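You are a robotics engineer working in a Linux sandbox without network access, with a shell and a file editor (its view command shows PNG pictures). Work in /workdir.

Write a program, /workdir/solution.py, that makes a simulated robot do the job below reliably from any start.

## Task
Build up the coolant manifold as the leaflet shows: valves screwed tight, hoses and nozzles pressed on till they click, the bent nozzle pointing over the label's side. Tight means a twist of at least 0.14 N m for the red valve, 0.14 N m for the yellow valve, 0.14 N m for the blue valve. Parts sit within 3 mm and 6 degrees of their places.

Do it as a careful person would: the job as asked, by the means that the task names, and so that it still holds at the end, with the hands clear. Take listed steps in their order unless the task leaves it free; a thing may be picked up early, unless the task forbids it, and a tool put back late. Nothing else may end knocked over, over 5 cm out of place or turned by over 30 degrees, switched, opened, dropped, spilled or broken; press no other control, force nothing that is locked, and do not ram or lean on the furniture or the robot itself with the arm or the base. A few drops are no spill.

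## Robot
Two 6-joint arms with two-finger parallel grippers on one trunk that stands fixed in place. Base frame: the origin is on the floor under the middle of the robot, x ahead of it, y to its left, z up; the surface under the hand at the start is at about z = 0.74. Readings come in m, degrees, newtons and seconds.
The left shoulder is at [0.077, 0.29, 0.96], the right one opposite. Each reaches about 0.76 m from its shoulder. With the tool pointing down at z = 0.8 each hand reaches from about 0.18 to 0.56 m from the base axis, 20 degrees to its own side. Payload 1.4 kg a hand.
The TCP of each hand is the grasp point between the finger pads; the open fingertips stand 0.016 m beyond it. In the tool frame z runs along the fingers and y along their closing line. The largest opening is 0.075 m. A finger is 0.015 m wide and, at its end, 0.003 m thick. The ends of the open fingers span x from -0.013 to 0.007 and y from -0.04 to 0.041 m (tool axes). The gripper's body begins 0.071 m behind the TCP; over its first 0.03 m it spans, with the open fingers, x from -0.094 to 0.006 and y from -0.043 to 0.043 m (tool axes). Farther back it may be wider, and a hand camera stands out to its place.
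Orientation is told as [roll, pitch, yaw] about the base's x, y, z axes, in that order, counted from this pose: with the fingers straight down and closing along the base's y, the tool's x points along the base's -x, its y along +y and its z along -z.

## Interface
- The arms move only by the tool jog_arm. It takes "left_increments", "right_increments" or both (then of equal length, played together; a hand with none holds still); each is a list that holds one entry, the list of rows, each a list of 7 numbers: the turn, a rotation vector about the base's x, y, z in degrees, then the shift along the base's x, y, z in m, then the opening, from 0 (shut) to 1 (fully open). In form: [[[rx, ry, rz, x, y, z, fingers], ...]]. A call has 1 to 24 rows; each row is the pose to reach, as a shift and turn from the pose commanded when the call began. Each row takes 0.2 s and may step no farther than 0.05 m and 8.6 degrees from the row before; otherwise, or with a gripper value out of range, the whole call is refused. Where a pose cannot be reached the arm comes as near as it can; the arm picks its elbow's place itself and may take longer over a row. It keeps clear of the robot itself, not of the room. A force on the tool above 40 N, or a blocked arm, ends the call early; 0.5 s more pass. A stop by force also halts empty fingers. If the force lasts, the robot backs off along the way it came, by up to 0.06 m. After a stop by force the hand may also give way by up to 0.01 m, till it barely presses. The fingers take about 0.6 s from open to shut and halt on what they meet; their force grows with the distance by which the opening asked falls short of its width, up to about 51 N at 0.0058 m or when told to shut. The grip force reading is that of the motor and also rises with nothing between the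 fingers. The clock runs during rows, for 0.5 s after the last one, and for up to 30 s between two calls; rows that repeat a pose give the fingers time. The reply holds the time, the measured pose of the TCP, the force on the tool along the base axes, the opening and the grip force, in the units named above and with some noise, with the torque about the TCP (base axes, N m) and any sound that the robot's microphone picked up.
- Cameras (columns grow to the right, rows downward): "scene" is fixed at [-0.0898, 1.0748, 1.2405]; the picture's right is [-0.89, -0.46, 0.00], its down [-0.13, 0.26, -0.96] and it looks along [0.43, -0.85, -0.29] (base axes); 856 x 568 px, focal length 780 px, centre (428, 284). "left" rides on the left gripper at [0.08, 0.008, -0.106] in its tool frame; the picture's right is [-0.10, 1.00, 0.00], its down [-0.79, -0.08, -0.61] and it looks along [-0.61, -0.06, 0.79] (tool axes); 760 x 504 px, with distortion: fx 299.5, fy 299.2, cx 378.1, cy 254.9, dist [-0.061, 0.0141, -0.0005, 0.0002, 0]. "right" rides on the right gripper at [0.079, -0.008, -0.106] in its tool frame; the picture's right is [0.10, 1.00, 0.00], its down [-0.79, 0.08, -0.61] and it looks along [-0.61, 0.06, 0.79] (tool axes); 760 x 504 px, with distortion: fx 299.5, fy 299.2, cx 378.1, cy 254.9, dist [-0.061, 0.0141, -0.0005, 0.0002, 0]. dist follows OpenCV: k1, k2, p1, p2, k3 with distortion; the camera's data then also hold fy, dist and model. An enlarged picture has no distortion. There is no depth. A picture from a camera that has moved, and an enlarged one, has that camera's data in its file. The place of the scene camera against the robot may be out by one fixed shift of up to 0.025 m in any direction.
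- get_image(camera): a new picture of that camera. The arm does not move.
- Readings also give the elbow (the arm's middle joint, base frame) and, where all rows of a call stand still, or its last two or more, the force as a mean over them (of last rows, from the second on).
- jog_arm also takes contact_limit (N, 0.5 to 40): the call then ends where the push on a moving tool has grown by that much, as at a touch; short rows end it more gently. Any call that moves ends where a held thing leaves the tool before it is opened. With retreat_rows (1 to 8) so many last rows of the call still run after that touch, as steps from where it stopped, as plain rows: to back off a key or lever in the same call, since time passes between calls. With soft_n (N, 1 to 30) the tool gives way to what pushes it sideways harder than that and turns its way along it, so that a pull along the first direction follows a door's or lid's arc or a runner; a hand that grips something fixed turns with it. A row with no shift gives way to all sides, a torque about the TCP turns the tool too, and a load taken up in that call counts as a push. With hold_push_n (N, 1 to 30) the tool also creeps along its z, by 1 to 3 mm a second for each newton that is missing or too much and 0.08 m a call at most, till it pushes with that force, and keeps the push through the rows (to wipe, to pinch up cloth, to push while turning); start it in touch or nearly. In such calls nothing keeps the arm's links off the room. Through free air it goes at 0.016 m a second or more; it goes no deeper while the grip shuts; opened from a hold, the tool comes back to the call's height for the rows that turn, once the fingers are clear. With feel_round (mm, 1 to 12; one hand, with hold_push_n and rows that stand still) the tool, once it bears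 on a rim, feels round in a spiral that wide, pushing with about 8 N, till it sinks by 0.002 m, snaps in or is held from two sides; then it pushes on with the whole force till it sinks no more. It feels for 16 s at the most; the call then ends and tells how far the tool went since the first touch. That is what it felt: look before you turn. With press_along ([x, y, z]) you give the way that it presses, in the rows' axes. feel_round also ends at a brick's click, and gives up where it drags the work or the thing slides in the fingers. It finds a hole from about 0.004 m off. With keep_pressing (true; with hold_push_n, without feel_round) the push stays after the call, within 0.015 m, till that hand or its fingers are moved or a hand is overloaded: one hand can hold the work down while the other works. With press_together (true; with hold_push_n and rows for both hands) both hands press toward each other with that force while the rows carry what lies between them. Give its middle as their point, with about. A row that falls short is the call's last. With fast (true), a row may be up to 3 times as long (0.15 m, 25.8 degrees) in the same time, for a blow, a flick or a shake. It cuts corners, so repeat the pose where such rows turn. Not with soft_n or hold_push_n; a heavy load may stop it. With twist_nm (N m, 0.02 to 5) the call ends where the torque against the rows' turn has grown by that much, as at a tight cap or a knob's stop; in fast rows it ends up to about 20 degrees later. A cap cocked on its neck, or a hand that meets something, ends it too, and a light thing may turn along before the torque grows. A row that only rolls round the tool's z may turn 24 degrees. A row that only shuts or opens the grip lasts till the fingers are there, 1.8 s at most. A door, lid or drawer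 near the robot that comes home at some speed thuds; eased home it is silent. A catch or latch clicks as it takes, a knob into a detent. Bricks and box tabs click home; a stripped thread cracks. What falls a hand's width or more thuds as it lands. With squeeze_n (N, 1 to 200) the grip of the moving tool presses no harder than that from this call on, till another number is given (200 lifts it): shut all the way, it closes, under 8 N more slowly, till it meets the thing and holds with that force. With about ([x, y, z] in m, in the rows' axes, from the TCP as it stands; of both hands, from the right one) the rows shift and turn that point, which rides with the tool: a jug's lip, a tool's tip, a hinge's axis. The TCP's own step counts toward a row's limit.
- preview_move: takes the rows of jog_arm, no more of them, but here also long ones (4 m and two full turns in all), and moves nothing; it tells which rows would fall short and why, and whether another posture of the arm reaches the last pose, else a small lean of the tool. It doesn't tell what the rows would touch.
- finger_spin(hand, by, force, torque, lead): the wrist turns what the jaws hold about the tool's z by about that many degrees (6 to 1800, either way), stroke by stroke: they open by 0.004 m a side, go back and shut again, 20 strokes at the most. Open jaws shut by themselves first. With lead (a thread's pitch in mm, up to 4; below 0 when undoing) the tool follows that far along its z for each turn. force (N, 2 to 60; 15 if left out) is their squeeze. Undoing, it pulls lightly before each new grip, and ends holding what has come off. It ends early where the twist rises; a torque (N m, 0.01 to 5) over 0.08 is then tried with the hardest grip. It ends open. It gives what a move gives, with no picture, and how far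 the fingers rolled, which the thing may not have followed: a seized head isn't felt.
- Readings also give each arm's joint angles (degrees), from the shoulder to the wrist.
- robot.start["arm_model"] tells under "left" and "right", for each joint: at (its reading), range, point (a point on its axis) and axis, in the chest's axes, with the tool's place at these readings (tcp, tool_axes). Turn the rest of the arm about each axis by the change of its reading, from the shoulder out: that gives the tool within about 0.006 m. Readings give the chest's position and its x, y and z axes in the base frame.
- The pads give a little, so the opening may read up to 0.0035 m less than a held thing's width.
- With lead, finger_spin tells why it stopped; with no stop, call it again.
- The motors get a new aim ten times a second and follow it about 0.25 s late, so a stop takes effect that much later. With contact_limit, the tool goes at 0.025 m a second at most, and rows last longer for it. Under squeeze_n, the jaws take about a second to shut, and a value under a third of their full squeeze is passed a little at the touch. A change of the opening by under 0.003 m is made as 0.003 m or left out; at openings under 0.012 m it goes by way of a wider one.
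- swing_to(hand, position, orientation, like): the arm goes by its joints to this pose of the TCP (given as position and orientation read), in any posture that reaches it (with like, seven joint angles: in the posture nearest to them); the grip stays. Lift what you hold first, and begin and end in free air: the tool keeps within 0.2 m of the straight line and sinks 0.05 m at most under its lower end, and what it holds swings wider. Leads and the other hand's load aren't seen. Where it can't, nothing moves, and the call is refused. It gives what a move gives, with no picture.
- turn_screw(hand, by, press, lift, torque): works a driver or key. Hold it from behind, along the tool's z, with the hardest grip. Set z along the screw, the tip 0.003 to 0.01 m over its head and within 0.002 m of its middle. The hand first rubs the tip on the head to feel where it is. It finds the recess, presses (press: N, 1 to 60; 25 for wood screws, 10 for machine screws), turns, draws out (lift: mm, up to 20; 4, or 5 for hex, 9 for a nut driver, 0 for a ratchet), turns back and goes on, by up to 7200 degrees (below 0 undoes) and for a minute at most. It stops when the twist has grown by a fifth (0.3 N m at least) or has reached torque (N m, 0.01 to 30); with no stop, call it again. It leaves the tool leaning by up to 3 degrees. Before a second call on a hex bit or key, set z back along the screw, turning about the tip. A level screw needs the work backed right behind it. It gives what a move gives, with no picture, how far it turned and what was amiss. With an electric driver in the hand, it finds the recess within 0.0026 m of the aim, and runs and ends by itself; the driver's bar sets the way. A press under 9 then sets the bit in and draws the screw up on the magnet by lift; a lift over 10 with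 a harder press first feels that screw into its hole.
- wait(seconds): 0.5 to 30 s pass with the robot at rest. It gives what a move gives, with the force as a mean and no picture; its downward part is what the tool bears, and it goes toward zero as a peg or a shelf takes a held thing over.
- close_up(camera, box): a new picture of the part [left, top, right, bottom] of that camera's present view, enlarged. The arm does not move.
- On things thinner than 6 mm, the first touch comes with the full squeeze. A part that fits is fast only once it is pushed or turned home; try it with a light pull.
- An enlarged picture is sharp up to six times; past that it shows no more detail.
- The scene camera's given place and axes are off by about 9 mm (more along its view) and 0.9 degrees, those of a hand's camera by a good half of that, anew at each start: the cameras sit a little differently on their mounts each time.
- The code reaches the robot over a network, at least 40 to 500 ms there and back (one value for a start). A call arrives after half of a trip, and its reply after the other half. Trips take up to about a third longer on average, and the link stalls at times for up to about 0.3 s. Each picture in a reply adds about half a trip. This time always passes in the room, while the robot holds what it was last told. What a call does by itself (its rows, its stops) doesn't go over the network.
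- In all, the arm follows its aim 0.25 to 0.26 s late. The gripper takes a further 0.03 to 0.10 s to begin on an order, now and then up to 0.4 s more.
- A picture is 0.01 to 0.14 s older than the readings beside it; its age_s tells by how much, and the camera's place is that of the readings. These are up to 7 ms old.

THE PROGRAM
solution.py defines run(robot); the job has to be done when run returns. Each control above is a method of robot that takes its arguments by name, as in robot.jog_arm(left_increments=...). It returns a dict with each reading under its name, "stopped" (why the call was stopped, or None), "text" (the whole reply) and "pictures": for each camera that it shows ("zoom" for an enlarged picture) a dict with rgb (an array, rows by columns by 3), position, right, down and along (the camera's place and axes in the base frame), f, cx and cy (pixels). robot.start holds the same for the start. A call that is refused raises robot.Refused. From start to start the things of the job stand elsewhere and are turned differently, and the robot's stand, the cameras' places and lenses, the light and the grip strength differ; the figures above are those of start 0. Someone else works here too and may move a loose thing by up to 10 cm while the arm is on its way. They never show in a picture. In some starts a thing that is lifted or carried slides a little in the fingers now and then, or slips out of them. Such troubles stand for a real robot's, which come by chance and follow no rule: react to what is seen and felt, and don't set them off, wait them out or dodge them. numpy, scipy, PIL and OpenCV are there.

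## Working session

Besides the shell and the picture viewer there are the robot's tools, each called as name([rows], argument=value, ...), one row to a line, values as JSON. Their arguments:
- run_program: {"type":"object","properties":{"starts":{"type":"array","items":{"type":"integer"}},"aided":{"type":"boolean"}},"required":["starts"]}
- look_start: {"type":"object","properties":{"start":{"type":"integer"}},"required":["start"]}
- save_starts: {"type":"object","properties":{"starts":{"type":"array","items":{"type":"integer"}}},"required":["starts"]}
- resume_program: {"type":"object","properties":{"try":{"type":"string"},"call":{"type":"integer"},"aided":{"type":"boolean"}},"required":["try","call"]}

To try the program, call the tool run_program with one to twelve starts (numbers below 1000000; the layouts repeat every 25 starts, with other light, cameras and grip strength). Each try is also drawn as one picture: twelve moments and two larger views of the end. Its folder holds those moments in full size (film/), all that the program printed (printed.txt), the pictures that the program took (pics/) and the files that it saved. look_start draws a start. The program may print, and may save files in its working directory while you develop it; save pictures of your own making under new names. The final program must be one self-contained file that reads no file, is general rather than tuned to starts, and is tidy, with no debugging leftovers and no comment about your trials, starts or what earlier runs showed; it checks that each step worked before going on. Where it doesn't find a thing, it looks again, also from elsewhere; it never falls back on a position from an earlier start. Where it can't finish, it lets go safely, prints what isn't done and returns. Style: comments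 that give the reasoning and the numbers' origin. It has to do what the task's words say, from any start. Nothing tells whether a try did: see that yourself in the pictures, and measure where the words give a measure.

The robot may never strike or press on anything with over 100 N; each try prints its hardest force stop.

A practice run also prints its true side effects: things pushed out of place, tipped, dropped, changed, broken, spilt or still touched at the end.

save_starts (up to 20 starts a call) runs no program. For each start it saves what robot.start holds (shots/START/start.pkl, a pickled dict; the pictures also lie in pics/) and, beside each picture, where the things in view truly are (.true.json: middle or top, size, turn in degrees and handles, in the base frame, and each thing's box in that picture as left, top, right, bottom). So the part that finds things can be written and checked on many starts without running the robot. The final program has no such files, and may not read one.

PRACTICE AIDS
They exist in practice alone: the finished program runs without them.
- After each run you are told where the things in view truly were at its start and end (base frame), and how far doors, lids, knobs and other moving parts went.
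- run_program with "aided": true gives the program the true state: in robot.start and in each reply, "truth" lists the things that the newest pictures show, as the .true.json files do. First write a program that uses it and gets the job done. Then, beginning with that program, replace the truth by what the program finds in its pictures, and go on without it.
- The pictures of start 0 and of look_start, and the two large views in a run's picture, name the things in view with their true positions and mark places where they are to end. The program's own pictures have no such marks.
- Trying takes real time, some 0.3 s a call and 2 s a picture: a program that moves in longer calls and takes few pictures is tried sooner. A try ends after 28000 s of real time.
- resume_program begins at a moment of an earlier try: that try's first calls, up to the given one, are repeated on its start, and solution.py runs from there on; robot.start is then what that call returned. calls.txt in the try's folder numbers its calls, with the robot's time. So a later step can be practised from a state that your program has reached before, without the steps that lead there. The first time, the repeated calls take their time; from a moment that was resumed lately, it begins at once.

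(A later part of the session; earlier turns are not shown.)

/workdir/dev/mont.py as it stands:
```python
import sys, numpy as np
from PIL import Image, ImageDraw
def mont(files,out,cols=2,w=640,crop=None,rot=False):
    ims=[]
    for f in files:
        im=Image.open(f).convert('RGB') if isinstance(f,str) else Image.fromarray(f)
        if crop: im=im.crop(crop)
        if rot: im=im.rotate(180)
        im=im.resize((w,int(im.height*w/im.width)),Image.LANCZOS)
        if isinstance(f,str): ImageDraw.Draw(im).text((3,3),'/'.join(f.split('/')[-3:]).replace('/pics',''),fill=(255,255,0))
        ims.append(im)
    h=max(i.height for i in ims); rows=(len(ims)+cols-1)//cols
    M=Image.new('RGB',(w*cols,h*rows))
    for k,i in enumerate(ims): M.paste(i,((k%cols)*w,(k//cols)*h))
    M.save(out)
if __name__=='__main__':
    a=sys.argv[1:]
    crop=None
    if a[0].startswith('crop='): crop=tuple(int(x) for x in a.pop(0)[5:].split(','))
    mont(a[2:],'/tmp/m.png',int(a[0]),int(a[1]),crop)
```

```bash
cd /workdir/dev; cat vis.py parts.py
```

```text
from kin import *
#BEGIN
def ramp(x, zero, one):
    return np.clip((x - zero) / (one - zero), 0.0, 1.0)


def chroma(rgb):
    logs = np.log(rgb + 4.0)
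    return logs[..., 0] - logs[..., 1], logs[..., 2] - logs[..., 1]


def likeness(rgb, colour, cast):
    u, v = chroma(rgb)
    u, v = u - cast[0], v - cast[1]
    hue, strength = np.degrees(np.arctan2(v, u)), np.hypot(u, v)
    green = -(0.86 * u + 0.51 * v)
    if colour == 'red':
        return ramp(hue, -40, -28) * ramp(hue, 30, 15) * ramp(strength, 0.2, 0.5)
    if colour == 'yellow':
        return ramp(hue, -115, -100) * ramp(hue, -58, -68) * ramp(strength, 0.35, 0.7)
    if colour == 'brass':
        return ramp(hue, -115, -100) * ramp(hue, -40, -52) * ramp(strength, 0.35, 0.7)
    if colour == 'blue':
        return ramp(hue, 85, 105) * ramp(hue, 170, 150) * ramp(strength, 0.15, 0.35)
    if colour == 'wood':
        return ramp(hue, -76, -68) * ramp(hue, -28, -38) * ramp(strength, 0.15, 0.3) * ramp(strength, 1.3, 1.0)
    if colour == 'bench':
        return ramp(green, 0.09, 0.16) * ramp(np.abs(0.51 * u - 0.86 * v), 0.22, 0.12)
    if colour == 'grey':
        return ramp(green, 0.18, 0.10) * ramp(strength, 0.28, 0.16)
    return np.ones_like(u)


def colour_cast(rgb):
    smooth = cv2.blur(rgb.astype(np.float32), (3, 3))[::2, ::2]
    u, v = chroma(smooth)
    green = (u < -0.08) & (u > -0.45) & (v < -0.03) & (v > -0.4) & (smooth[..., 1] > 70)
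    return np.array([np.median(u[green]) + 0.2, np.median(v[green]) + 0.12])


class Picture:
    def __init__(self, data, cast):
        self.rgb = data['rgb'].astype(np.float32)
        self.smooth = cv2.GaussianBlur(self.rgb, (0, 0), 0.7)
        self.size = np.array(self.rgb.shape[1::-1])
        self.f = np.array([data['f'], data.get('fy', data['f'])])
        self.centre = np.array([data['cx'], data['cy']]) - 0.5
        self.dist = data.get('dist')
        self.cast = cast
        self.maps = {}

    def project(self, P):
        xy = P[..., :2] / np.maximum(P[..., 2:], 0.005)
        if self.dist is not None:
            k1, k2, p1, p2, _ = self.dist
            x, y = xy[..., 0], xy[..., 1]
            r2 = np.minimum(x * x + y * y, 3.0)
            s = 1 + k1 * r2 + k2 * r2 * r2
            xy = np.stack([x * s + 2 * p1 * x * y + p2 * (r2 + 2 * x * x),
                           y * s + 2 * p2 * x * y + p1 * (r2 + 2 * y * y)], -1)
        return xy * self.f + self.centre

    def ray(self, uv):
        uv = np.asarray(uv, float)
        xy = (uv - self.centre) / self.f
        for _ in range(6):
            P = np.concatenate([xy, np.ones_like(xy[..., :1])], -1)
            xy = xy + (uv - self.project(P)) / self.f
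        return P

    def inside(self, uv, border=0):
        return ((uv >= border) & (uv <= self.size - 1 - border)).all(-1)

    def map(self, colour):
        if colour not in self.maps:
            self.maps[colour] = likeness(self.smooth, colour, self.cast).astype(np.float32)
        return self.maps[colour]


def sample(image, uv):
    uv = uv.astype(np.float32)
    return cv2.remap(image, uv[..., 0], uv[..., 1], cv2.INTER_LINEAR, borderMode=cv2.BORDER_REPLICATE)


def lathe(profile_mm, n=32):
    a = np.arange(n) * 2 * np.pi / n
    z, r = np.array(profile_mm, float).T / 1000
    r = r[:, None] * (1 + (1 - np.cos(np.pi / n)) * 2 / 3)
    return np.stack(np.broadcast_arrays(r * np.cos(a), r * np.sin(a), z[:, None]), -1).reshape(-1, 3)


def block(x, y, z):
    return np.array([[a, b, c] for a in x for b in y for c in z], float) / 1000


def placed(body, T):
    return [(apply(T, points), colour) for points, colour in body]


def draw(mask, uv, value=1):
    hull = cv2.convexHull(np.clip(uv, -4000, 4000).astype(np.float32))
    cv2.fillConvexPoly(mask, np.round(hull * 8).astype(np.int32), value, shift=3)


def silhouette(picture, body, X):
    mask = np.zeros(picture.rgb.shape[:2], np.uint8)
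    for points, _ in body:
        P = apply(X, points)
        P = P[P[:, 2] > 0.01]
        if len(P) > 3:
            draw(mask, picture.project(P))
    return mask


def outline(picture, body, X, hidden=None, count=260):
    rims = []
    mask = silhouette(picture, [piece for piece in body if piece[1] != 'metal'], X)
    for points, colour in body:
        P = apply(X, points)
        if colour is None or P[:, 2].min() < 0.02:
            continue
        order = cv2.convexHull((P[:, :2] / P[:, 2:]).astype(np.float32), returnPoints=False).ravel()
        ring = points[np.append(order, order[0])]
        run = np.append(0, np.cumsum(np.linalg.norm(np.diff(picture.project(apply(X, ring)), axis=0), axis=1)))
        rims.append((ring, run, colour))
    spacing = max(2.0, min(8.0, sum(run[-1] for _, run, _ in rims) / count))
    found = [np.zeros((0, 3)), np.zeros((0, 2)), np.zeros(0, 'U6')]
    for ring, run, colour in rims:
        at = np.arange(0.5 * spacing, run[-1], spacing)[:, None] + [0, -1, 1]
        P = np.stack([np.interp(at, run, ring[:, k], period=run[-1]) for k in range(3)], -1)
        uv = picture.project(apply(X, P.reshape(-1, 3))).reshape(-1, 3, 2)
        along = unit(uv[:, 2] - uv[:, 1] + 1e-9)
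        normal = np.stack([along[:, 1], -along[:, 0]], -1)
        keep = picture.inside(uv[:, 0], 4)
        x, y = np.clip(np.round(uv[:, 0] + 2.2 * normal), 0, picture.size - 1).astype(int).T
        keep &= mask[y, x] == 0
        if hidden is not None:
            keep &= hidden[y, x] == 0
        found = [np.concatenate(pair) for pair in zip(found, (P[keep, 0], normal[keep], np.full(keep.sum(), colour, 'U6')))]
    return found


def find_edges(picture, uv, normal, colours, reach, per_mm):
    deep = int(np.clip(2 * per_mm, 3, 20))
    steps = np.arange(-reach - deep - 1, reach + deep + 2)
    line = uv[:, None] + steps[:, None] * normal[:, None]
    along = normal[:, None, ::-1] * [1, -1]
    rgb = sum(sample(picture.smooth, line + k * along) for k in (-1, 0, 1)) / 3
    root = np.sqrt(rgb + 10)
    slope = np.linalg.norm(np.roll(root, -1, 1) - np.roll(root, 1, 1), axis=2)
    same = np.zeros(line.shape[:2])
    for colour in set(colours):
        same[colours == colour] = likeness(rgb[colours == colour], colour, picture.cast)

    def at(values, offset):
        return values[:, deep + 1 + offset:][:, :2 * reach + 1]

    def most(values, offsets):
        return np.maximum.reduce([at(values, k) for k in offsets])

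    before, here, after = at(slope, -1), at(slope, 0), at(slope, 1)
    sharp = np.maximum(here - np.minimum(at(slope, -3), at(slope, 3)), 0)
    coloured = (np.minimum(here / 1.2, 1 + here / 20) * (0.03 + most(same, (-3, -2)))
                * (1 - 0.93 * at(same, 3)))
    plain = (np.minimum(sharp / 0.5, 1 + sharp / 20) * (0.25 + 0.75 * most(same, range(-deep, -1)))
             * (1 - 0.5 * at(same, 3)))
    if deep > 5:
        plain *= 1 - 0.6 * ramp(most(slope, range(4, deep * 2 // 3 + 1)), 0.3, 0.7)
    score = np.where(np.isin(colours, ('grey', 'metal'))[:, None], plain, coloured)
    score *= (here >= before) & (here >= after) & (here > 0.2)
    offsets = np.arange(-reach, reach + 1)
    score *= np.exp(-0.75 * (offsets / reach) ** 2)
    best = score.argmax(1)
    rows = np.arange(len(best))
    a, b, c = before[rows, best], here[rows, best], after[rows, best]
    shift = offsets[best] + np.clip(0.5 * (a - c) / np.minimum(a - 2 * b + c, -1e-6), -0.5, 0.5)
    return shift, np.minimum(score[rows, best] * 2.5, 1.0)


def nudge(X, step):
    return X @ pose(Rotation.from_rotvec(step[:3]).as_matrix(), step[3:])


def departure(X0, X):
    D = inv(X0) @ X
    return np.r_[Rotation.from_matrix(D[:3, :3]).as_rotvec(), D[:3, 3]]


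def edge_terms(picture, body, X, hidden, reach):
    points, normal, colours = outline(picture, body, X, hidden)
    if not len(points):
        return np.zeros((0, 6)), np.zeros(0), np.zeros(0)
    uv = picture.project(apply(X, points))
    per_mm = picture.f[0] / np.median(apply(X, points)[:, 2]) / 1000
    shift, weight = find_edges(picture, uv, normal, colours, reach, per_mm)
    motions = [np.cross(axis, points) for axis in np.eye(3)] + list(np.eye(3))
    J = np.stack([((picture.project(apply(X, points + 1e-6 * m)) - uv) * normal).sum(1) / 1e-6 for m in motions], 1)
    return J, shift, weight


def fit(views, body, X, spread, reaches=(12, 8, 5, 3, 3, 3), X0=None):
    X0 = X if X0 is None else X0
    prior = inv(spread)
    for reach in reaches:
        J, shift, weight = (np.concatenate(t) for t in zip(*[edge_terms(p, body, X, h, reach) for p, h in views]))
        step, off = np.zeros(6), departure(X0, X)
        for scale in (reach, reach / 2, max(reach / 4, 0.7), max(reach / 6, 0.6)):
            w = weight / (1 + ((shift - J @ step) / scale) ** 2) ** 2 / max(2.0, reach / 2) ** 2
            H = (J.T * w) @ J + prior
            step = np.linalg.solve(H, (J.T * w) @ shift - prior @ off)
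        X = nudge(X, step)
    good = (np.abs(shift - J @ step) < 1.3) & (weight > 0.3)
    return X, inv(H), good.sum() / max(len(good), 20)
#END
def camera_pose(p):
    R=np.array([p['right'],p['down'],p['along']]).T; u,_,v=np.linalg.svd(R)
    return pose(u@v,p['position'])
def overlay(picture,body,X,hidden=None,img=None,reach=3):
    img=picture.rgb.astype('u1').copy() if img is None else img
    P,n,c=outline(picture,body,X,hidden)
    if not len(P): return img
    uv=picture.project(apply(X,P)); s,w=find_edges(picture,uv,n,c,reach,picture.f[0]/np.median(apply(X,P)[:,2])/1000)
    for a,b,ww in zip(uv,s,w): cv2.circle(img,tuple(np.round(a*8).astype(int)),10,(0,255,255) if abs(b)<1.3 and ww>.3 else (255,0,255),-1,shift=3)
    return img
from calib import *
#BEGIN
class Kind:
    """A part: its shape, and how it lies on a level top (tilt of its axis, turns about it, height of its middle)."""

    def __init__(self, name, body, colour, length, tilt, height, rolls=(0,)):
        self.name, self.body, self.colour, self.length = name, body, colour, length / 1000
        self.family = name.split()[1]
        self.round = self.family != 'nozzle' or colour == 'red'
        self.points = np.vstack([points for points, _ in body])
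        self.middle = np.array([0, 0, self.length / 2])
        self.tilt, self.rolls = tilt, rolls
        self.rests = [pose(rot([0, 0, heading]) @ rot([0, tilt, 0]) @ rot([0, 0, roll]), [0, 0, TABLE + height / 1000])
                      @ pose(p=-self.middle) for heading in range(0, 360, 12) for roll in rolls]
        if self.family != 'valve':
            self.rests += [pose(rot([0, 0, heading]), [0, 0, TABLE + (0.012 if self.family == 'hose' else 0)])
                           for heading in range(0, 1 if self.round else 360, 20)]


VALVES = [Kind(colour + ' valve', valve(colour), colour, 61, 97, 13) for colour in COLOURS]
HOSES = [Kind(name + ' hose', hose(links), 'grey', 27.5 + 16 * links, 90, 11)
         for name, links in (('long', 4), ('short', 2), ('medium', 3))]
NOZZLES = [Kind('jet nozzle', nozzle('red'), 'red', 45, 104, 8), Kind('fan nozzle', nozzle('yellow'), 'yellow', 43, 104, 9),
           Kind('bent nozzle', nozzle('blue'), 'blue', 38, 100, 9.5, (105, -105))]
KINDS = VALVES + HOSES + NOZZLES
MANIFOLD = RINGS + [(block([-19.5, 19.5], [-105, 105], [0, BLOCK_TOP]), None), (block([-23.5, 23.5], [-129, 129], [0, 3]), None),
                    (block([-8, 8], [-113, -105], [6, 22]), None)]


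def evidence(view, colour):
    """How much each pixel looks like this colour of part; hoses are told from paper and steel by being dark."""
    if colour != 'grey':
        return view.map(colour)
    if 'hose' not in view.maps:
        bench = np.median(view.smooth[::4, ::4, 1][view.map('bench')[::4, ::4] > 0.5].tolist() or [120])
        view.maps['hose'] = view.map('grey') * ramp(view.smooth[..., 1] / bench, 1.3, 1.05).astype(np.float32)
    return view.maps['hose']


class Patch:
    """The surroundings of one spot, as a camera aimed straight at it would show them, at 1.25 mm a pixel."""

    def __init__(self, view, spot, hidden, half=64):
        self.view, self.spot = view, spot
        self.axes = Rotation.align_vectors([unit(spot)], [UP])[0].as_matrix()
        self.f, self.half = np.linalg.norm(spot) / 0.00125, half
        grid = np.stack(np.meshgrid(*[np.arange(-half, half + 1)] * 2), -1)
        self.uv = view.project(self.ray(grid + half))
        self.seen = (view.inside(self.uv) & (sample(hidden, self.uv) == 0)).astype(np.float32)
        self.maps = {}

    def ray(self, uv):
        return np.concatenate([(uv - self.half) / self.f, np.ones_like(uv[..., :1])], -1) @ self.axes.T

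    def project(self, P):
        P = P @ self.axes
        return P[..., :2] / P[..., 2:] * self.f + self.half

    def gain(self, colour):
        """+1 where a pixel has the colour, -1 where it has not, 0 where it is hidden."""
        if colour not in self.maps:
            self.maps[colour] = (2 * sample(evidence(self.view, colour), self.uv) - 1) * self.seen
        return self.maps[colour]

    def stencils(self, body, X):
        masks = {}
        for points, colour in sorted(body, key=lambda piece: -apply(X, piece[0].mean(0))[2]):
            uv = self.project(apply(X, points))
            for other in masks.values():
                draw(other, uv, 0)
            draw(masks.setdefault(colour or 'brass', np.zeros(self.seen.shape, np.uint8)), uv)
        return masks

    def match(self, body, X, reach):
        """Slide the body's silhouette across the line of sight to where it covers most of its colours."""
        masks = self.stencils(body, X)
        x, y, w, h = cv2.boundingRect(sum(masks.values()))
        if not w:
            return -np.inf, X
        score = sum(cv2.matchTemplate(np.pad(self.gain(colour), reach)[y:y + h + 2 * reach, x:x + w + 2 * reach],
                                      mask[y:y + h, x:x + w].astype(np.float32), cv2.TM_CCORR) for colour, mask in masks.items())
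        _, best, _, at = cv2.minMaxLoc(score)
        return best, shifted(X, self.axes[:, :2] @ (np.array(at) - reach) * 0.00125)

    def slide(self, kind, T, reach):
        """The same for a part at T in the base frame, which stays at its height."""
        C = self.view.camera
        score, X = self.match(kind.body, inv(C) @ T, reach)
        middle = apply(X, kind.middle)
        scale = (apply(T, kind.middle)[2] - C[2, 3]) / min(C[2, :3] @ middle, -0.001)
        return score, shifted(X, middle * (np.clip(scale, 0.8, 1.25) - 1))

    def spill(self, kind, X):
        """Pixels of the part's colour from 2 to 6 mm outside its silhouette: many where it is a piece of something larger."""
        whole = sum(self.stencils(kind.body, X).values())
        return (self.gain(kind.colour)[grown(whole, 5) > grown(whole, 2)] > 0).sum()

    def judge(self, body, X):
        """Pixels explained, their share of the visible silhouette, and the share of the silhouette that is visible."""
        masks = self.stencils(body, X)
        score = sum((self.gain(colour) * mask).sum() for colour, mask in masks.items())
        whole = sum(masks.values())
        seen = (whole * self.seen).sum()
        return score, score / max(seen, 1), seen / max(whole.sum(), 1)


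class Sighting:
    def __init__(self, kind, view, X, covariance, edges, score, cover, visible):
        self.kind, self.view, self.X, self.covariance = kind, view, X, covariance
        self.edges, self.score, self.cover, self.visible = edges, score, cover, visible
        self.merit = score * (0.25 + edges)
        self.good = min(cover, edges) > (0.55 if visible > 0.5 else 0.68) and visible > 0.25

    @property
    def pose(self):
        return self.view.camera @ self.X

    @property
    def middle(self):
        return apply(self.pose, self.kind.middle)

    def compare(self, views):
        """Add up what this reading explains in all these pictures, near ones counting most; it may be 4 mm off in each."""
        pose_, total, weights = self.pose, 0.0, 1.0
        for view, hidden in views:
            X = inv(view.camera) @ pose_
            middle = apply(X, self.kind.middle)
            if middle[2] > 0.1 and view.inside(view.project(middle), 5):
                patch = Patch(view, middle, hidden, 48)
                score, X = patch.match(self.kind.body, X, 4)
                weight = min(1, 0.35 / middle[2]) ** 2
                total += weight * max(0, score - 1.5 * patch.spill(self.kind, X))
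                weights += weight * patch.judge(self.kind.body, X)[2]
        self.support = total / weights * ramp(self.edges, 0.4, 1.0) * (1 + 0.3 * self.visible)

    def covered_by(self, other):
        """Whether the other part, if it is there, accounts for the pixels that this reading comes from."""
        X = inv(self.view.camera) @ other.pose
        if np.linalg.norm(np.cross(apply(X, other.kind.middle), unit(apply(self.X, self.kind.middle)))) > 0.07:
            return False
        own = silhouette(self.view, self.kind.body, self.X)
        return (own & grown(silhouette(self.view, other.kind.body, X), 4)).sum() > 0.45 * own.sum()


def refine(kind, view, X, hidden, degrees=8, metres=0.005, first=4.0):
    """Fit the part's outline, starting from X, which is known to these degrees and metres in the base's axes."""
    middle = apply(X, kind.middle)
    axes = np.kron(np.eye(2), (view.camera @ X)[:3, :3])
    prior = axes.T @ spread(degrees, metres) @ axes
    if kind.round:
        prior[2], prior[:, 2], prior[2, 2] = 0, 0, 1e-8
    per_mm = view.f[0] / middle[2] / 1000
    reaches = [max(3, round(mm * per_mm)) for mm in first * np.array([1, 1, 0.6, 0.4, 0.25, 0.1, 0])]
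    centred = pose(p=kind.middle)
    X, covariance, edges = fit([(view, hidden)], placed(kind.body, inv(centred)), X @ centred, prior, reaches)
    X = X @ inv(centred)
    return Sighting(kind, view, X, covariance, edges, *Patch(view, middle, hidden).judge(kind.body, X))


def identify(view, uv, kinds, hidden):
    """Those of these kinds of part, lying or standing, that best explain what the picture shows round this pixel."""
    C = view.camera
    patch = Patch(view, apply(inv(C), view.onto(uv, TABLE + 0.011)), hidden)
    sightings = []
    for kind in kinds:
        tries = []
        for rest in kind.rests:
            middle = apply(rest, kind.middle)
            tries.append(patch.slide(kind, shifted(rest, view.onto(uv, middle[2]) - middle), 20))
        tries.sort(key=lambda entry: -entry[0])
        taken = []
        for score, X in tries:
            same = [X[:3, 2] @ Y[:3, 2] > 0.85 and (kind.round or X[:3, 0] @ Y[:3, 0] > 0.7) for Y in taken]
            if score > max(80, 0.7 * tries[0][0]) and len(taken) < 3 and not any(same):
                taken.append(X)
        sightings += [refine(kind, view, X, hidden) for X in taken]
    best = max([seen.merit for seen in sightings], default=0)
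    return [seen for seen in sightings if seen.merit > 0.55 * best and seen.cover > 0.4 and seen.edges > 0.45]


def on_seat(view, hidden, kind, poses):
    """The reading, if there is one, that the part stands at one of these poses."""
    X = [inv(view.camera) @ T for T in poses]
    if not X or not view.inside(view.project(apply(X[0], kind.middle)), 10):
        return []
    patch = Patch(view, apply(X[0], kind.middle), hidden)
    X = max((patch.match(kind.body, start, 4) for start in X), key=lambda tried: tried[0])[1]
    seen = refine(kind, view, X, hidden, degrees=[4, 4, 10], metres=0.003)
    return [seen] if seen.cover > 0.4 and seen.edges > 0.45 else []


def grown(mask, pixels):
    return cv2.dilate(mask, cv2.getStructuringElement(cv2.MORPH_ELLIPSE, (2 * round(pixels) + 1,) * 2))


def spots(view, colour, hidden):
    """Pixels in the middle of part-sized patches of this colour that border on the bench."""
    C = view.camera
    per_mm = view.f[0] / np.linalg.norm(view.onto(view.size / 2, TABLE) - C[:3, 3]) / 1000
    mask = ((evidence(view, colour) > 0.5) & (hidden == 0)).astype(np.uint8)
    mask = cv2.morphologyEx(mask, cv2.MORPH_OPEN, np.ones((max(3, round(3 * per_mm)),) * 2, np.uint8))
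    count, labels, stats, centres = cv2.connectedComponentsWithStats(mask)
    found = []
    for k in np.nonzero(stats[1:, 4] > 40)[0] + 1:
        P = view.onto(centres[k], TABLE + 0.011)
        scale = view.f[0] / apply(inv(C), P)[2] / 1000
        if 150 < stats[k, 4] / scale ** 2 < 6000 and np.linalg.norm(P - C[:3, 3]) < 0.6:
            own = (labels == k).astype(np.uint8)
            rim = (grown(own, 5 * scale) > grown(own, 2 * scale)) & (hidden == 0)
            if rim.any() and view.map('bench')[rim].mean() > 0.3:
                found.append(centres[k])
    return found


def find_parts(views, kinds, seats=None):
    """The poses of these kinds of part in (view, hidden pixels) pairs. One picture can't tell a standing hose from
    one that lies pointing away, so every reading of every picture is held against all the other pictures."""
    found = {}
    for colour in sorted({kind.colour for kind in kinds}):
        alike = [kind for kind in kinds if kind.colour == colour]
        sightings = [seen for view, hidden in views for uv in spots(view, colour, hidden) for seen in identify(view, uv, alike, hidden)]
        for (view, hidden), kind in itertools.product(views, alike):
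            sightings += on_seat(view, hidden, kind, (seats or {}).get(kind, []))
        for seen in sightings:
            seen.compare(views)
        sightings.sort(key=lambda seen: -seen.support)
        best = 0, {}
        for order in itertools.permutations(alike):
            chosen = {}
            for kind in order:
                for seen in sightings:
                    if seen.kind is kind and seen.support > 0 and not any(
                            seen.covered_by(other) or other.covered_by(seen) for other in chosen.values()):
                        chosen[kind] = seen
                        break
            best = max(best, (sum(seen.support for seen in chosen.values()), chosen), key=lambda entry: entry[0])
        found.update(best[1])
    return found
```

```bash
cd /workdir/runs; ls | tail -8; grep -n "jet" 043_start11/out.txt | head -5; awk '/next jet/{f=1} f' 043_start11/out.txt | head -90
```

```text
042_start0
042_start11
042_start3
042_start5
043_start0
043_start11
043_start3
043_start5
255:[429 828s] next jet nozzle 6.0 1.0
256:[432 835s] sight jet nozzle True [0.82 0.93 1.  ] [-1.1 -1.5  1.9] tilt 105 z 748.3
257:[432 835s] pick jet nozzle right cost 7.2 gap 0.036 slant -6 lean 80 q [ 46.  66.  63.  62.  23. -50.]
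262:[440 846s] held jet nozzle 0.75 [  6.7 -22.2  -0.    1.7   0.    0.5] gap 0.0209
263:[440 846s] put jet nozzle [0.33] [40.]
[429 828s] next jet nozzle 6.0 1.0
[432 835s] sight jet nozzle True [0.82 0.93 1.  ] [-1.1 -1.5  1.9] tilt 105 z 748.3
[432 835s] pick jet nozzle right cost 7.2 gap 0.036 slant -6 lean 80 q [ 46.  66.  63.  62.  23. -50.]
[434 839s]   down [1.3 0.1 0.3]  [-1.9 -2.4  0.3]
[435 840s]   down [ 0.3 -0.3 -0.4]  [-1.6 -1.9  1.7]
[437 842s]   down [0.6 0.9 0. ]  [-2.  -0.7  1.1]
[438 844s]   shut 0.0209 0.022 [0.8 0.7 0.4] [-0.8 -2.   0.8]
[440 846s] held jet nozzle 0.75 [  6.7 -22.2  -0.    1.7   0.    0.5] gap 0.0209
[440 846s] put jet nozzle [0.33] [40.]
[443 858s]   at 24 [-0.42  0.42 25.16] [ 0.2 -0.3  1.9]  
[444 858s] held jet nozzle 0.77 [10.  -1.3  0.  -0.2  0.2  0.1] gap 0.0209
[444 858s]   seat 0.97 [12.7  8.6 -0.1  1.6 -0.3  0.7] [0.6 0.4 0.1]
[447 862s]   at 16 [-0.09  0.75 16.57] [ 0.  -0.2  1.3]  
[448 862s] held jet nozzle 0.83 [  -0.8 -103.1    1.     4.8   -0.2    0.8] gap 0.0209
[448 862s]   seat 0.97 [ 2.   2.7 -0.   0.1 -0.3 -0. ] [0.5 0.4 0.1]
[450 865s]   at 14 [-0.22  0.51 15.82] [ 0.7  0.2 -1. ]  
[451 866s]   at 8 [ 0.56  0.41 13.13] [-2.6 -1.7  2.4]  
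[452 868s]   at 3 [ 4.33  2.08 10.41] [-0.7  0.9  2.3]  
[453 869s]   at -1 [6.09 3.32 8.5 ] [0.  1.5 2.1]  
[454 870s]   nudged 2 [5.37 3.49 7.91] [1.3 1.2 3.1] 
[455 872s]   nudged 5 [4.99 3.64 7.59] [3.8 2.3 1.9] 
[456 872s] held jet nozzle 0.61 [ 0.3 16.2 -0.   0.3  0.1  0.3] gap 0.0209
[456 872s]   seat 0.97 [-3.2  0.3  0.  -0.5 -0.2 -0.1] [0.5 0.3 0.1]
[456 872s]   in? [5.82 3.88 7.98]
[460 878s]   at 16 [-0.12 -0.14 15.22] [ 0.4  0.4 -1.4]  
[461 878s] held jet nozzle 0.74 [-0.9 11.4 -0.   0.1  0.2 -0.1] gap 0.0209
[461 878s]   seat 0.94 [ 0.9  1.7 -0.1  0.8 -0.6 -1. ] [0.6 0.4 0.1]
[463 881s]   at 14 [ 0.37  1.12 15.07] [-0.5 -0.2  1.7]  
[464 882s]   at 8 [ 1.11  1.84 14.92] [-0.4 -1.1  2.7]  
[465 883s]   at 3 [ 4.7   1.72 13.03] [1.4 1.2 2.6]  
[466 885s]   at -1 [ 5.65  3.54 10.03] [2.7 2.2 3.3]  
[467 886s]   nudged 2 [5.14 4.39 9.99] [1.4 2.2 2.3] 
[468 888s]   nudged 5 [5.01 4.04 9.77] [4.4 3.5 1.1] 
[469 888s] held jet nozzle 0.66 [ 5.5 21.7 -0.  -0.2  0.5  1.1] gap 0.0209
[469 888s]   seat 0.95 [-2.   0.2 -0.1 -0.8  0.5  0.9] [0.5 0.4 0.2]
[469 888s]   in? [5.45 3.49 9.95]
[473 894s]   at 16 [-0.3  -0.6  16.81] [-0.9 -0.4 -1.2]  
[474 894s] held jet nozzle 0.79 [-5.  -5.1  0.  -0.7  0.3 -1.2] gap 0.0209
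[474 894s]   seat 0.98 [ 1.5  0.9 -0.1  0.2 -0.1 -0.8] [0.5 0.4 0.1]
[476 896s]   at 14 [ 1.34  0.08 13.85] [-0.7 -0.3  0.4]  
[477 898s]   at 8 [ 2.45  1.37 13.18] [-0.9 -0.7  0.7]  
[478 899s]   at 3 [ 4.39  2.49 10.21] [-0.5  0.8  1.9]  
[479 900s]   at -1 [ 5.39  3.26 10.45] [1.7 2.  1.3]  
[480 902s]   nudged 2 [5.28 3.18 9.99] [2.7 1.9 2.5] 
[481 904s]   nudged 5 [5.12 2.9  9.56] [3.5 2.9 1.5] 
[482 904s] held jet nozzle 0.62 [-2.7 -3.2 -0.  -0.4  0.2  0.1] gap 0.0209
[482 904s]   seat 0.97 [-1.8  0.9 -0.2  0.1 -0.3  0.8] [0.5 0.4 0.1]
[482 904s]   in? [4.74 2.97 8.85]
[486 909s]   at 16 [-0.19  0.05 16.63] [-0.4 -0.6 -0.9]  
[487 909s] held jet nozzle 0.77 [-3.5 11.6 -0.  -0.2  0.2 -0.1] gap 0.0209
[487 909s]   seat 0.95 [ 1.6  1.1  0.1 -0.4  0.2 -0.9] [0.5 0.4 0.1]
[488 911s]   at 14 [-0.87 -0.53 14.09] [-0.2 -0.4 -1.6]  
[489 912s]   at 8 [ 2.97  2.72 10.92] [-1.4 -0.2  0.6]  
[490 913s]   at 3 [ 3.7   2.77 11.49] [2.5 1.6 0.6]  
[491 915s]   at -1 [ 4.    2.98 10.91] [0.6 0.2 4. ]  
[492 916s]   nudged 2 [ 3.98  4.24 10.46] [4.  2.6 1.8] 
[493 918s]   nudged 5 [ 4.97  2.37 10.34] [3.5 2.3 2.1] 
[494 918s] held jet nozzle 0.65 [ 0.3 -8.4 -0.  -0.2  0.3  0. ] gap 0.0209
[494 918s]   seat 0.94 [-2.7  0.4 -0.1  0.3 -0.4  0.7] [0.5 0.4 0.1]
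[494 918s]   in? [4.4  2.76 9.66]
[498 924s]   at 16 [-0.22 -1.24 14.75] [-0.8  0.5 -1.8]  
[499 924s] held jet nozzle 0.81 [-2.9  7.9  0.  -0.7  0.3 -0.3] gap 0.0209
[499 924s]   seat 0.99 [ 0.1  1.4  0.2 -0.2  1.1 -0.8] [0.5 0.4 0.1]
[501 926s]   at 14 [-0.22  0.67 14.12] [-0.8  0.1 -0.3]  
[502 928s]   at 8 [ 2.38  1.86 11.54] [1.4 0.4 0.7]  
[503 929s]   at 3 [ 2.86  1.77 11.66] [0.  1.1 2. ]  
[504 930s]   at -1 [4.25 1.76 9.38] [0.3 1.3 2.7]  
[505 932s]   nudged 2 [3.58 2.82 8.92] [1.8 2.  3.1] 
[506 934s]   nudged 5 [2.99 3.36 8.49] [2.7 1.9 2.9] 
[507 934s] held jet nozzle 0.74 [ 2.2  8.5 -0.  -0.1  0.4  0.2] gap 0.0209
[507 934s]   seat 0.99 [-2.6  0.9 -0.1 -0.6  0.7  1. ] [0.5 0.4 0.1]
[507 934s]   in? [3.47 2.67 7.7 ]
[509 936s] TROUBLE the jet nozzle does not go onto its seat
[509 936s] lay jet nozzle [300.   -80.   748.46] heading -60 q [ 24.  42. 114.  33. -27.  81.]
[512 945s]   laid [0.5 1.2 1.4] [-0.4 -0.7  0.7]
[514 947s] next jet nozzle 3.8 0.7
[516 949s] sight jet nozzle True [0.8  0.98 1.  ] [ 0.7 -0.1  1.1] tilt 106 z 750.9
[516 949s] pick jet nozzle right cost 4.0 gap 0.036 slant 0 lean 70 q [ 21.  44. 119.  24. -35.  79.]
[517 951s]   down [-0.2  0.6 -0.1]  [ 0.4 -1.   1. ]
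[518 952s]   down [-0.6  0.7  0.8]  [0.  0.3 0.3]
[520 955s]   down [ 0.7 -0.6 -0.2]  [-0.5  0.   1. ]
[521 956s]   shut 0.0209 0.022 [ 0.7 -0.8 -0.5] [-1.   0.4  1.9]
[523 959s] held jet nozzle 0.73 [ -8.9 -18.7   0.    1.1   0.    0.4] gap 0.0209
[523 959s] put jet nozzle [0.08] [30.]
[525 965s]   at 24 [-1.3  -0.7  21.88] [1.3 0.6 0.5]  
[526 965s] held jet nozzle 0.61 [-6.3 -0.7 -0.   0.4 -0.1  0.3] gap 0.0209
[526 965s]   seat 0.77 [5.8 4.2 0.  0.1 0.7 1.1] [0.7 0.4 0.1]
[527 967s]   at 16 [-0.59 -0.24 16.87] [-1.3  0.1  0.8]  
[528 967s] held jet nozzle 0.62 [-5.9 -1.3 -0.  -0.  -0.1 -0. ] gap 0.0209
[528 967s]   seat 0.84 [ 1.1  1.2 -0.1  0.1 -0.2 -0.2] [0.7 0.4 0.1]
```

```bash
cd /workdir/runs/043_start11; rm -f /tmp/m.png; python3 ../../dev/mont.py 2 760 v444_held.jpg v448_held.jpg v456_held.jpg v482_held.jpg; ls /tmp/m.png
```

```text
/tmp/m.png
```

View /tmp/m.png

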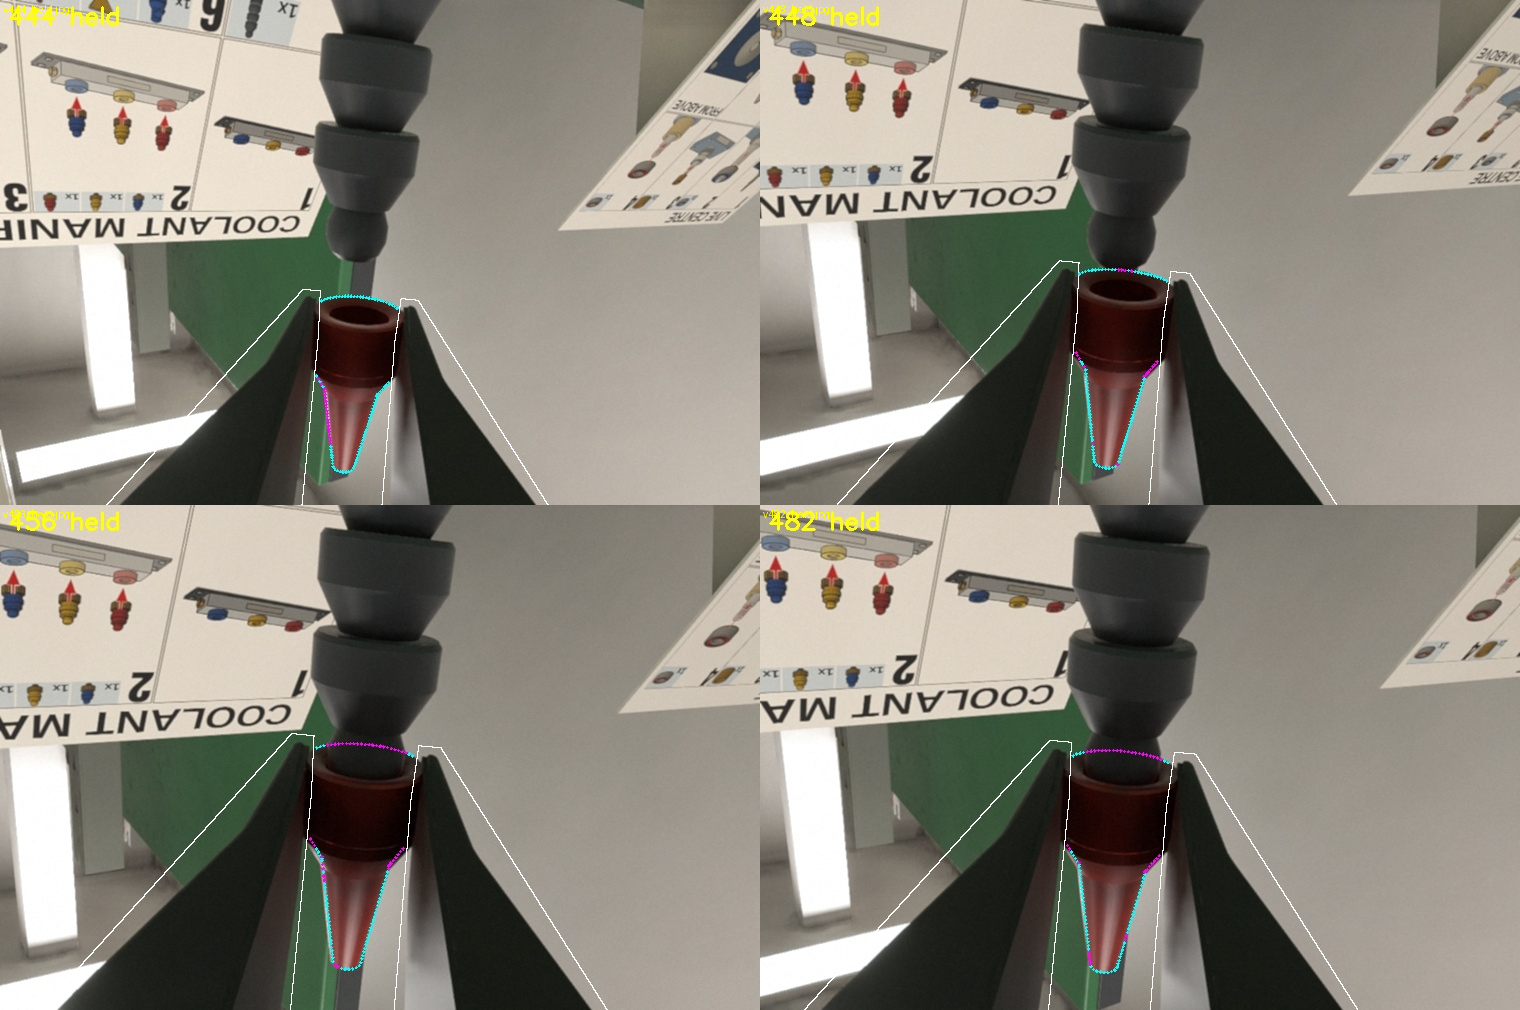

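```bash
cd /workdir/runs; for s in 5 3; do echo == $s; awk '/next jet/{f=1} f' 043_start$s/out.txt | grep -v "seat 0" | head -48 | cut -c1-110; done
```

```text
== 5
[490 1017s] next jet nozzle 3.4 0.7
[492 1022s] sight jet nozzle True [0.77 0.94 1.  ] [ 0.9 -5.6  1.2] tilt 104 z 750.7
[492 1022s] pick jet nozzle right cost 3.6 gap 0.036 slant 0 lean 65 q [-27.  49. 112.  39. -35.  58.]
[494 1026s]   down [ 1.6 -0.3  0.8]  [0.3 0.5 0.5]
[495 1028s]   down [-0.2  0.1 -0.4]  [0.3 0.9 0.7]
[496 1029s]   down [-0.6  0.3  0.8]  [-0.4  0.2  0.3]
[497 1031s]   shut 0.021 0.022 [ 1.  -0.4  0.1] [-0.2 -0.2  1.5]
[499 1033s] held jet nozzle 0.66 [-5.9 -8.5  0.   1.6  0.1  0.3] gap 0.021
[499 1033s] put jet nozzle [0.21] [30.]
[501 1040s]   at 24 [ 1.43 -0.45 24.08] [-0.4  0.1  0.9]  
[502 1040s] held jet nozzle 0.82 [-2.2  1.7 -0.   0.3 -0.   0.2] gap 0.021
[504 1044s]   at 16 [ 0.54  0.3  16.71] [0.  0.  0.6]  
[505 1044s] held jet nozzle 0.75 [-3.3 -1.1 -0.  -0.  -0.  -0. ] gap 0.021
[506 1046s]   at 14 [ 0.26  0.35 13.91] [0.1 0.4 1.4]  
[507 1047s]   at 8 [0.45 0.91 9.55] [0.  0.4 1.8]  
[508 1049s]   at 3 [2.21 1.48 8.38] [-0.1  0.3  1.5]  
[509 1050s]   at -1 [2.49 1.58 7.47] [-1.6 -2.5  3.2]  
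[510 1052s]   nudged 2 [3.24 0.18 6.71] [ 0.1 -0.4  2.9] 
[511 1054s]   nudged 5 [ 2.93 -0.08  6.32] [0.7 1.3 2.2] 
[512 1054s] held jet nozzle 0.74 [-5.5  0.5 -0.   2.3 -0.1  1.5] gap 0.021
[512 1054s]   in? [4.43 1.56 8.15]
[516 1060s]   at 16 [-0.2  -0.14 15.79] [-0.2  0.2 -1.9]  
[517 1060s] held jet nozzle 0.75 [-2.3 -4.   0.   0.4 -0.1 -0.4] gap 0.021
[519 1064s]   at 14 [-0.59  0.53 15.55] [ 0.3 -0.7 -0.7]  
[520 1065s]   at 8 [ 1.75  1.39 12.34] [-1.  -1.4  1.1]  
[521 1066s]   at 3 [4.92 2.33 9.59] [-1.3 -1.5  1.2]  
[522 1068s]   at -1 [5.81 2.87 9.55] [-1.3 -0.8  2.6]  
[523 1070s]   nudged 2 [4.82 3.47 9.02] [-0.4 -0.6  3.1] 
[524 1072s]   nudged 5 [4.86 3.01 8.6 ] [1.1 0.7 3.5] 
[525 1072s] held jet nozzle 0.76 [ -3.7 -12.8   0.    0.7  -0.1   0.4] gap 0.021
[525 1072s]   in? [5.03 2.32 8.58]
[528 1076s]   at 16 [ 0.9   0.03 16.17] [-0.3 -0.2 -2.2]  
[529 1076s] held jet nozzle 0.82 [-1.9 -6.2 -0.   0.3 -0.1 -0.2] gap 0.021
[531 1080s]   at 14 [-0.3   0.02 14.05] [-0.3  0.5 -0.4]  
[532 1081s]   at 8 [ 2.38  1.49 13.51] [-1.5 -1.   0.5]  
[533 1083s]   at 3 [ 5.33  2.2  10.5 ] [-1.2 -0.9  1.3]  
[534 1084s]   at -1 [5.97 2.8  9.08] [-1.5 -0.9  2.2]  
[535 1086s]   nudged 2 [5.46 3.15 9.2 ] [2.5 2.1 2.4] 
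[536 1088s]   nudged 5 [5.99 2.44 9.07] [2.2 2.1 3.3] 
[537 1088s] held jet nozzle 0.86 [-2.5 -8.2 -0.   0.9  0.   0.2] gap 0.021
[537 1088s]   in? [6.26 2.79 8.87]
[540 1093s]   at 16 [-0.35  0.43 16.  ] [ 0.6  0.1 -0.4]  
[541 1093s] held jet nozzle 0.79 [   9.9 -172.5    0.4    3.3    0.2   -0.6] gap 0.021
[543 1097s]   at 14 [ 0.45  1.13 14.67] [-0.8 -0.9  0. ]  
[544 1098s]   at 8 [ 1.61  1.1  14.57] [-2.6 -1.3  0.9]  
[545 1100s]   at 3 [ 2.29  1.63 14.35] [-4.6 -3.1  4.8]  
[546 1101s]   at -1 [9.26 4.57 6.94] [-1.3 -1.8  3.3]  
[547 1103s]   nudged 2 [9.4  5.15 6.5 ] [0.8 1.8 4.9] 
== 3
[446 901s] next jet nozzle None 2.4
[448 905s] sight jet nozzle True [0.8  0.89 1.  ] [ 2.8  0.7 -0.6] tilt 102 z 746.8
[448 905s] pick jet nozzle right cost 5.7 gap 0.036 slant 18 lean 85 q [20. 62. 63. 31.  0. 47.]
[450 908s]   down [0.5 0.1 0.6]  [ 1.7  1.  -1.1]
[451 910s]   down [-2.6 -1.2 -3.2]  [-0.3  0.1  0.6]
[453 912s]   down [ 0.5 -0.   0.6]  [ 0.  -0.5  0.7]
[454 914s]   shut 0.0206 0.022 [0.3 0.3 0.3] [-1.4 -0.2  2.2]
[455 916s] lay jet nozzle [ 420.   -200.    748.43] heading -90 q [ 14.  40. 100.  39. -18. -75.]
[458 924s]   laid [-1.7 -0.2  0.2] [ 0.8 -0.2  4.2]
[460 926s] next jet nozzle 3.2 0.7
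[463 933s] sight jet nozzle True [0.76 0.9  1.  ] [-0.2 -0.8 -0.8] tilt 104 z 747.8
[463 933s] pick jet nozzle right cost 3.4 gap 0.036 slant 0 lean 65 q [ -4.  48. 107.  29. -39.  83.]
[464 935s]   down [ 0.4 -0.5  0. ]  [-0.2  0.9  0.5]
[465 937s]   down [-0.5 -0.8  0.1]  [-0.6 -0.3  0.3]
[467 939s]   down [ 1.4 -0.1 -0. ]  [-0.2 -0.2  0.6]
[468 941s]   shut 0.0209 0.022 [ 1.5 -0.1  0. ] [-0.5 -0.1  0.6]
[470 944s] held jet nozzle 0.7 [25.7 14.2 -0.   1.9 -0.5 -0.6] gap 0.0209
[470 944s] put jet nozzle [0.06] [60.]
[473 952s]   at 24 [ 0.91  0.49 24.86] [-1.6 -2.   0.8]  
[474 952s] held jet nozzle 0.6 [13.4 11.1 -0.   0.4 -0.3  0.3] gap 0.0209
[477 957s]   at 16 [-0.24  0.99 16.26] [1.2 1.1 0.5]  
[478 957s] held jet nozzle 0.61 [12.7 13.8  0.   0.4 -0.2  0.2] gap 0.0209
[480 960s]   at 14 [-0.44 -0.1  12.16] [-0.3  0.7  0. ]  
[481 961s]   at 8 [-0.52  0.63  9.94] [ 0.6 -0.2  1.6]  
[482 962s]   at 3 [1.45 1.86 8.87] [ 0.5 -1.1  1.9]  
[483 964s]   at -1 [2.49 2.09 7.88] [-0.6 -0.8  2.3]  
[484 965s]   nudged 2 [2.27 2.09 6.97] [0.5 0.4 3.4] 
[485 967s]   nudged 5 [3.14 1.31 6.22] [-0.9 -0.5  2. ] 
[486 967s] held jet nozzle 0.53 [15.  42.1 -0.   1.3 -0.4  2.2] gap 0.0209
[486 967s]   in? [3.62 2.18 8.63]
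[489 971s]   at 16 [-0.64 -0.47 15.96] [1.4 3.1 0. ]  
[490 971s] held jet nozzle 0.57 [ 4.3  1.5 -0.   0.1 -0.1  0. ] gap 0.0209
[492 974s]   at 14 [-1.7  -1.54 14.44] [ 1.1  1.9 -0.5]  
[494 977s]   at 14 [-1.32 -0.48 13.77] [-0.5 -0.1  1.8]  
[495 978s]   at 8 [ 1.33  0.47 12.02] [ 0.3 -0.4  2.1]  
[496 980s]   at 3 [ 3.33  2.66 10.76] [-0.5 -0.4  0.5]  
[497 981s]   at -1 [2.89 2.21 9.65] [-0.2  0.   3.4]  
[498 983s]   nudged 2 [2.54 2.55 9.54] [0.3 0.9 3.3] 
[499 985s]   nudged 5 [3.08 2.26 8.97] [1.1 2.3 2.7] 
[500 985s] held jet nozzle 0.7 [ -24.8 -137.8    0.8    4.6   -0.9    0.1] gap 0.0209
[500 985s]   in? [6.36 5.72 9.96]
[504 990s]   at 16 [-1.45 -0.81 15.6 ] [ 1.3  2.3 -1. ]  
[505 990s] held jet nozzle 0.55 [ 7.7 13.1 -0.  -0.4  0.4 -1.9] gap 0.0209
[506 992s]   at 14 [-0.75 -0.47 13.72] [ 2.   1.8 -0.7]  
[507 994s]   at 8 [ 0.52  1.27 12.37] [-0.8  0.2  0.7]  
[508 995s]   at 3 [ 2.98  3.25 11.72] [-1.2 -0.5  2.4]  
[509 996s]   at -1 [ 3.36  3.44 10.37] [-0.1 -0.7  3.7]  
[510 998s]   nudged 2 [ 2.91  3.73 10.55] [ 0.  -0.6  3.8] 
```

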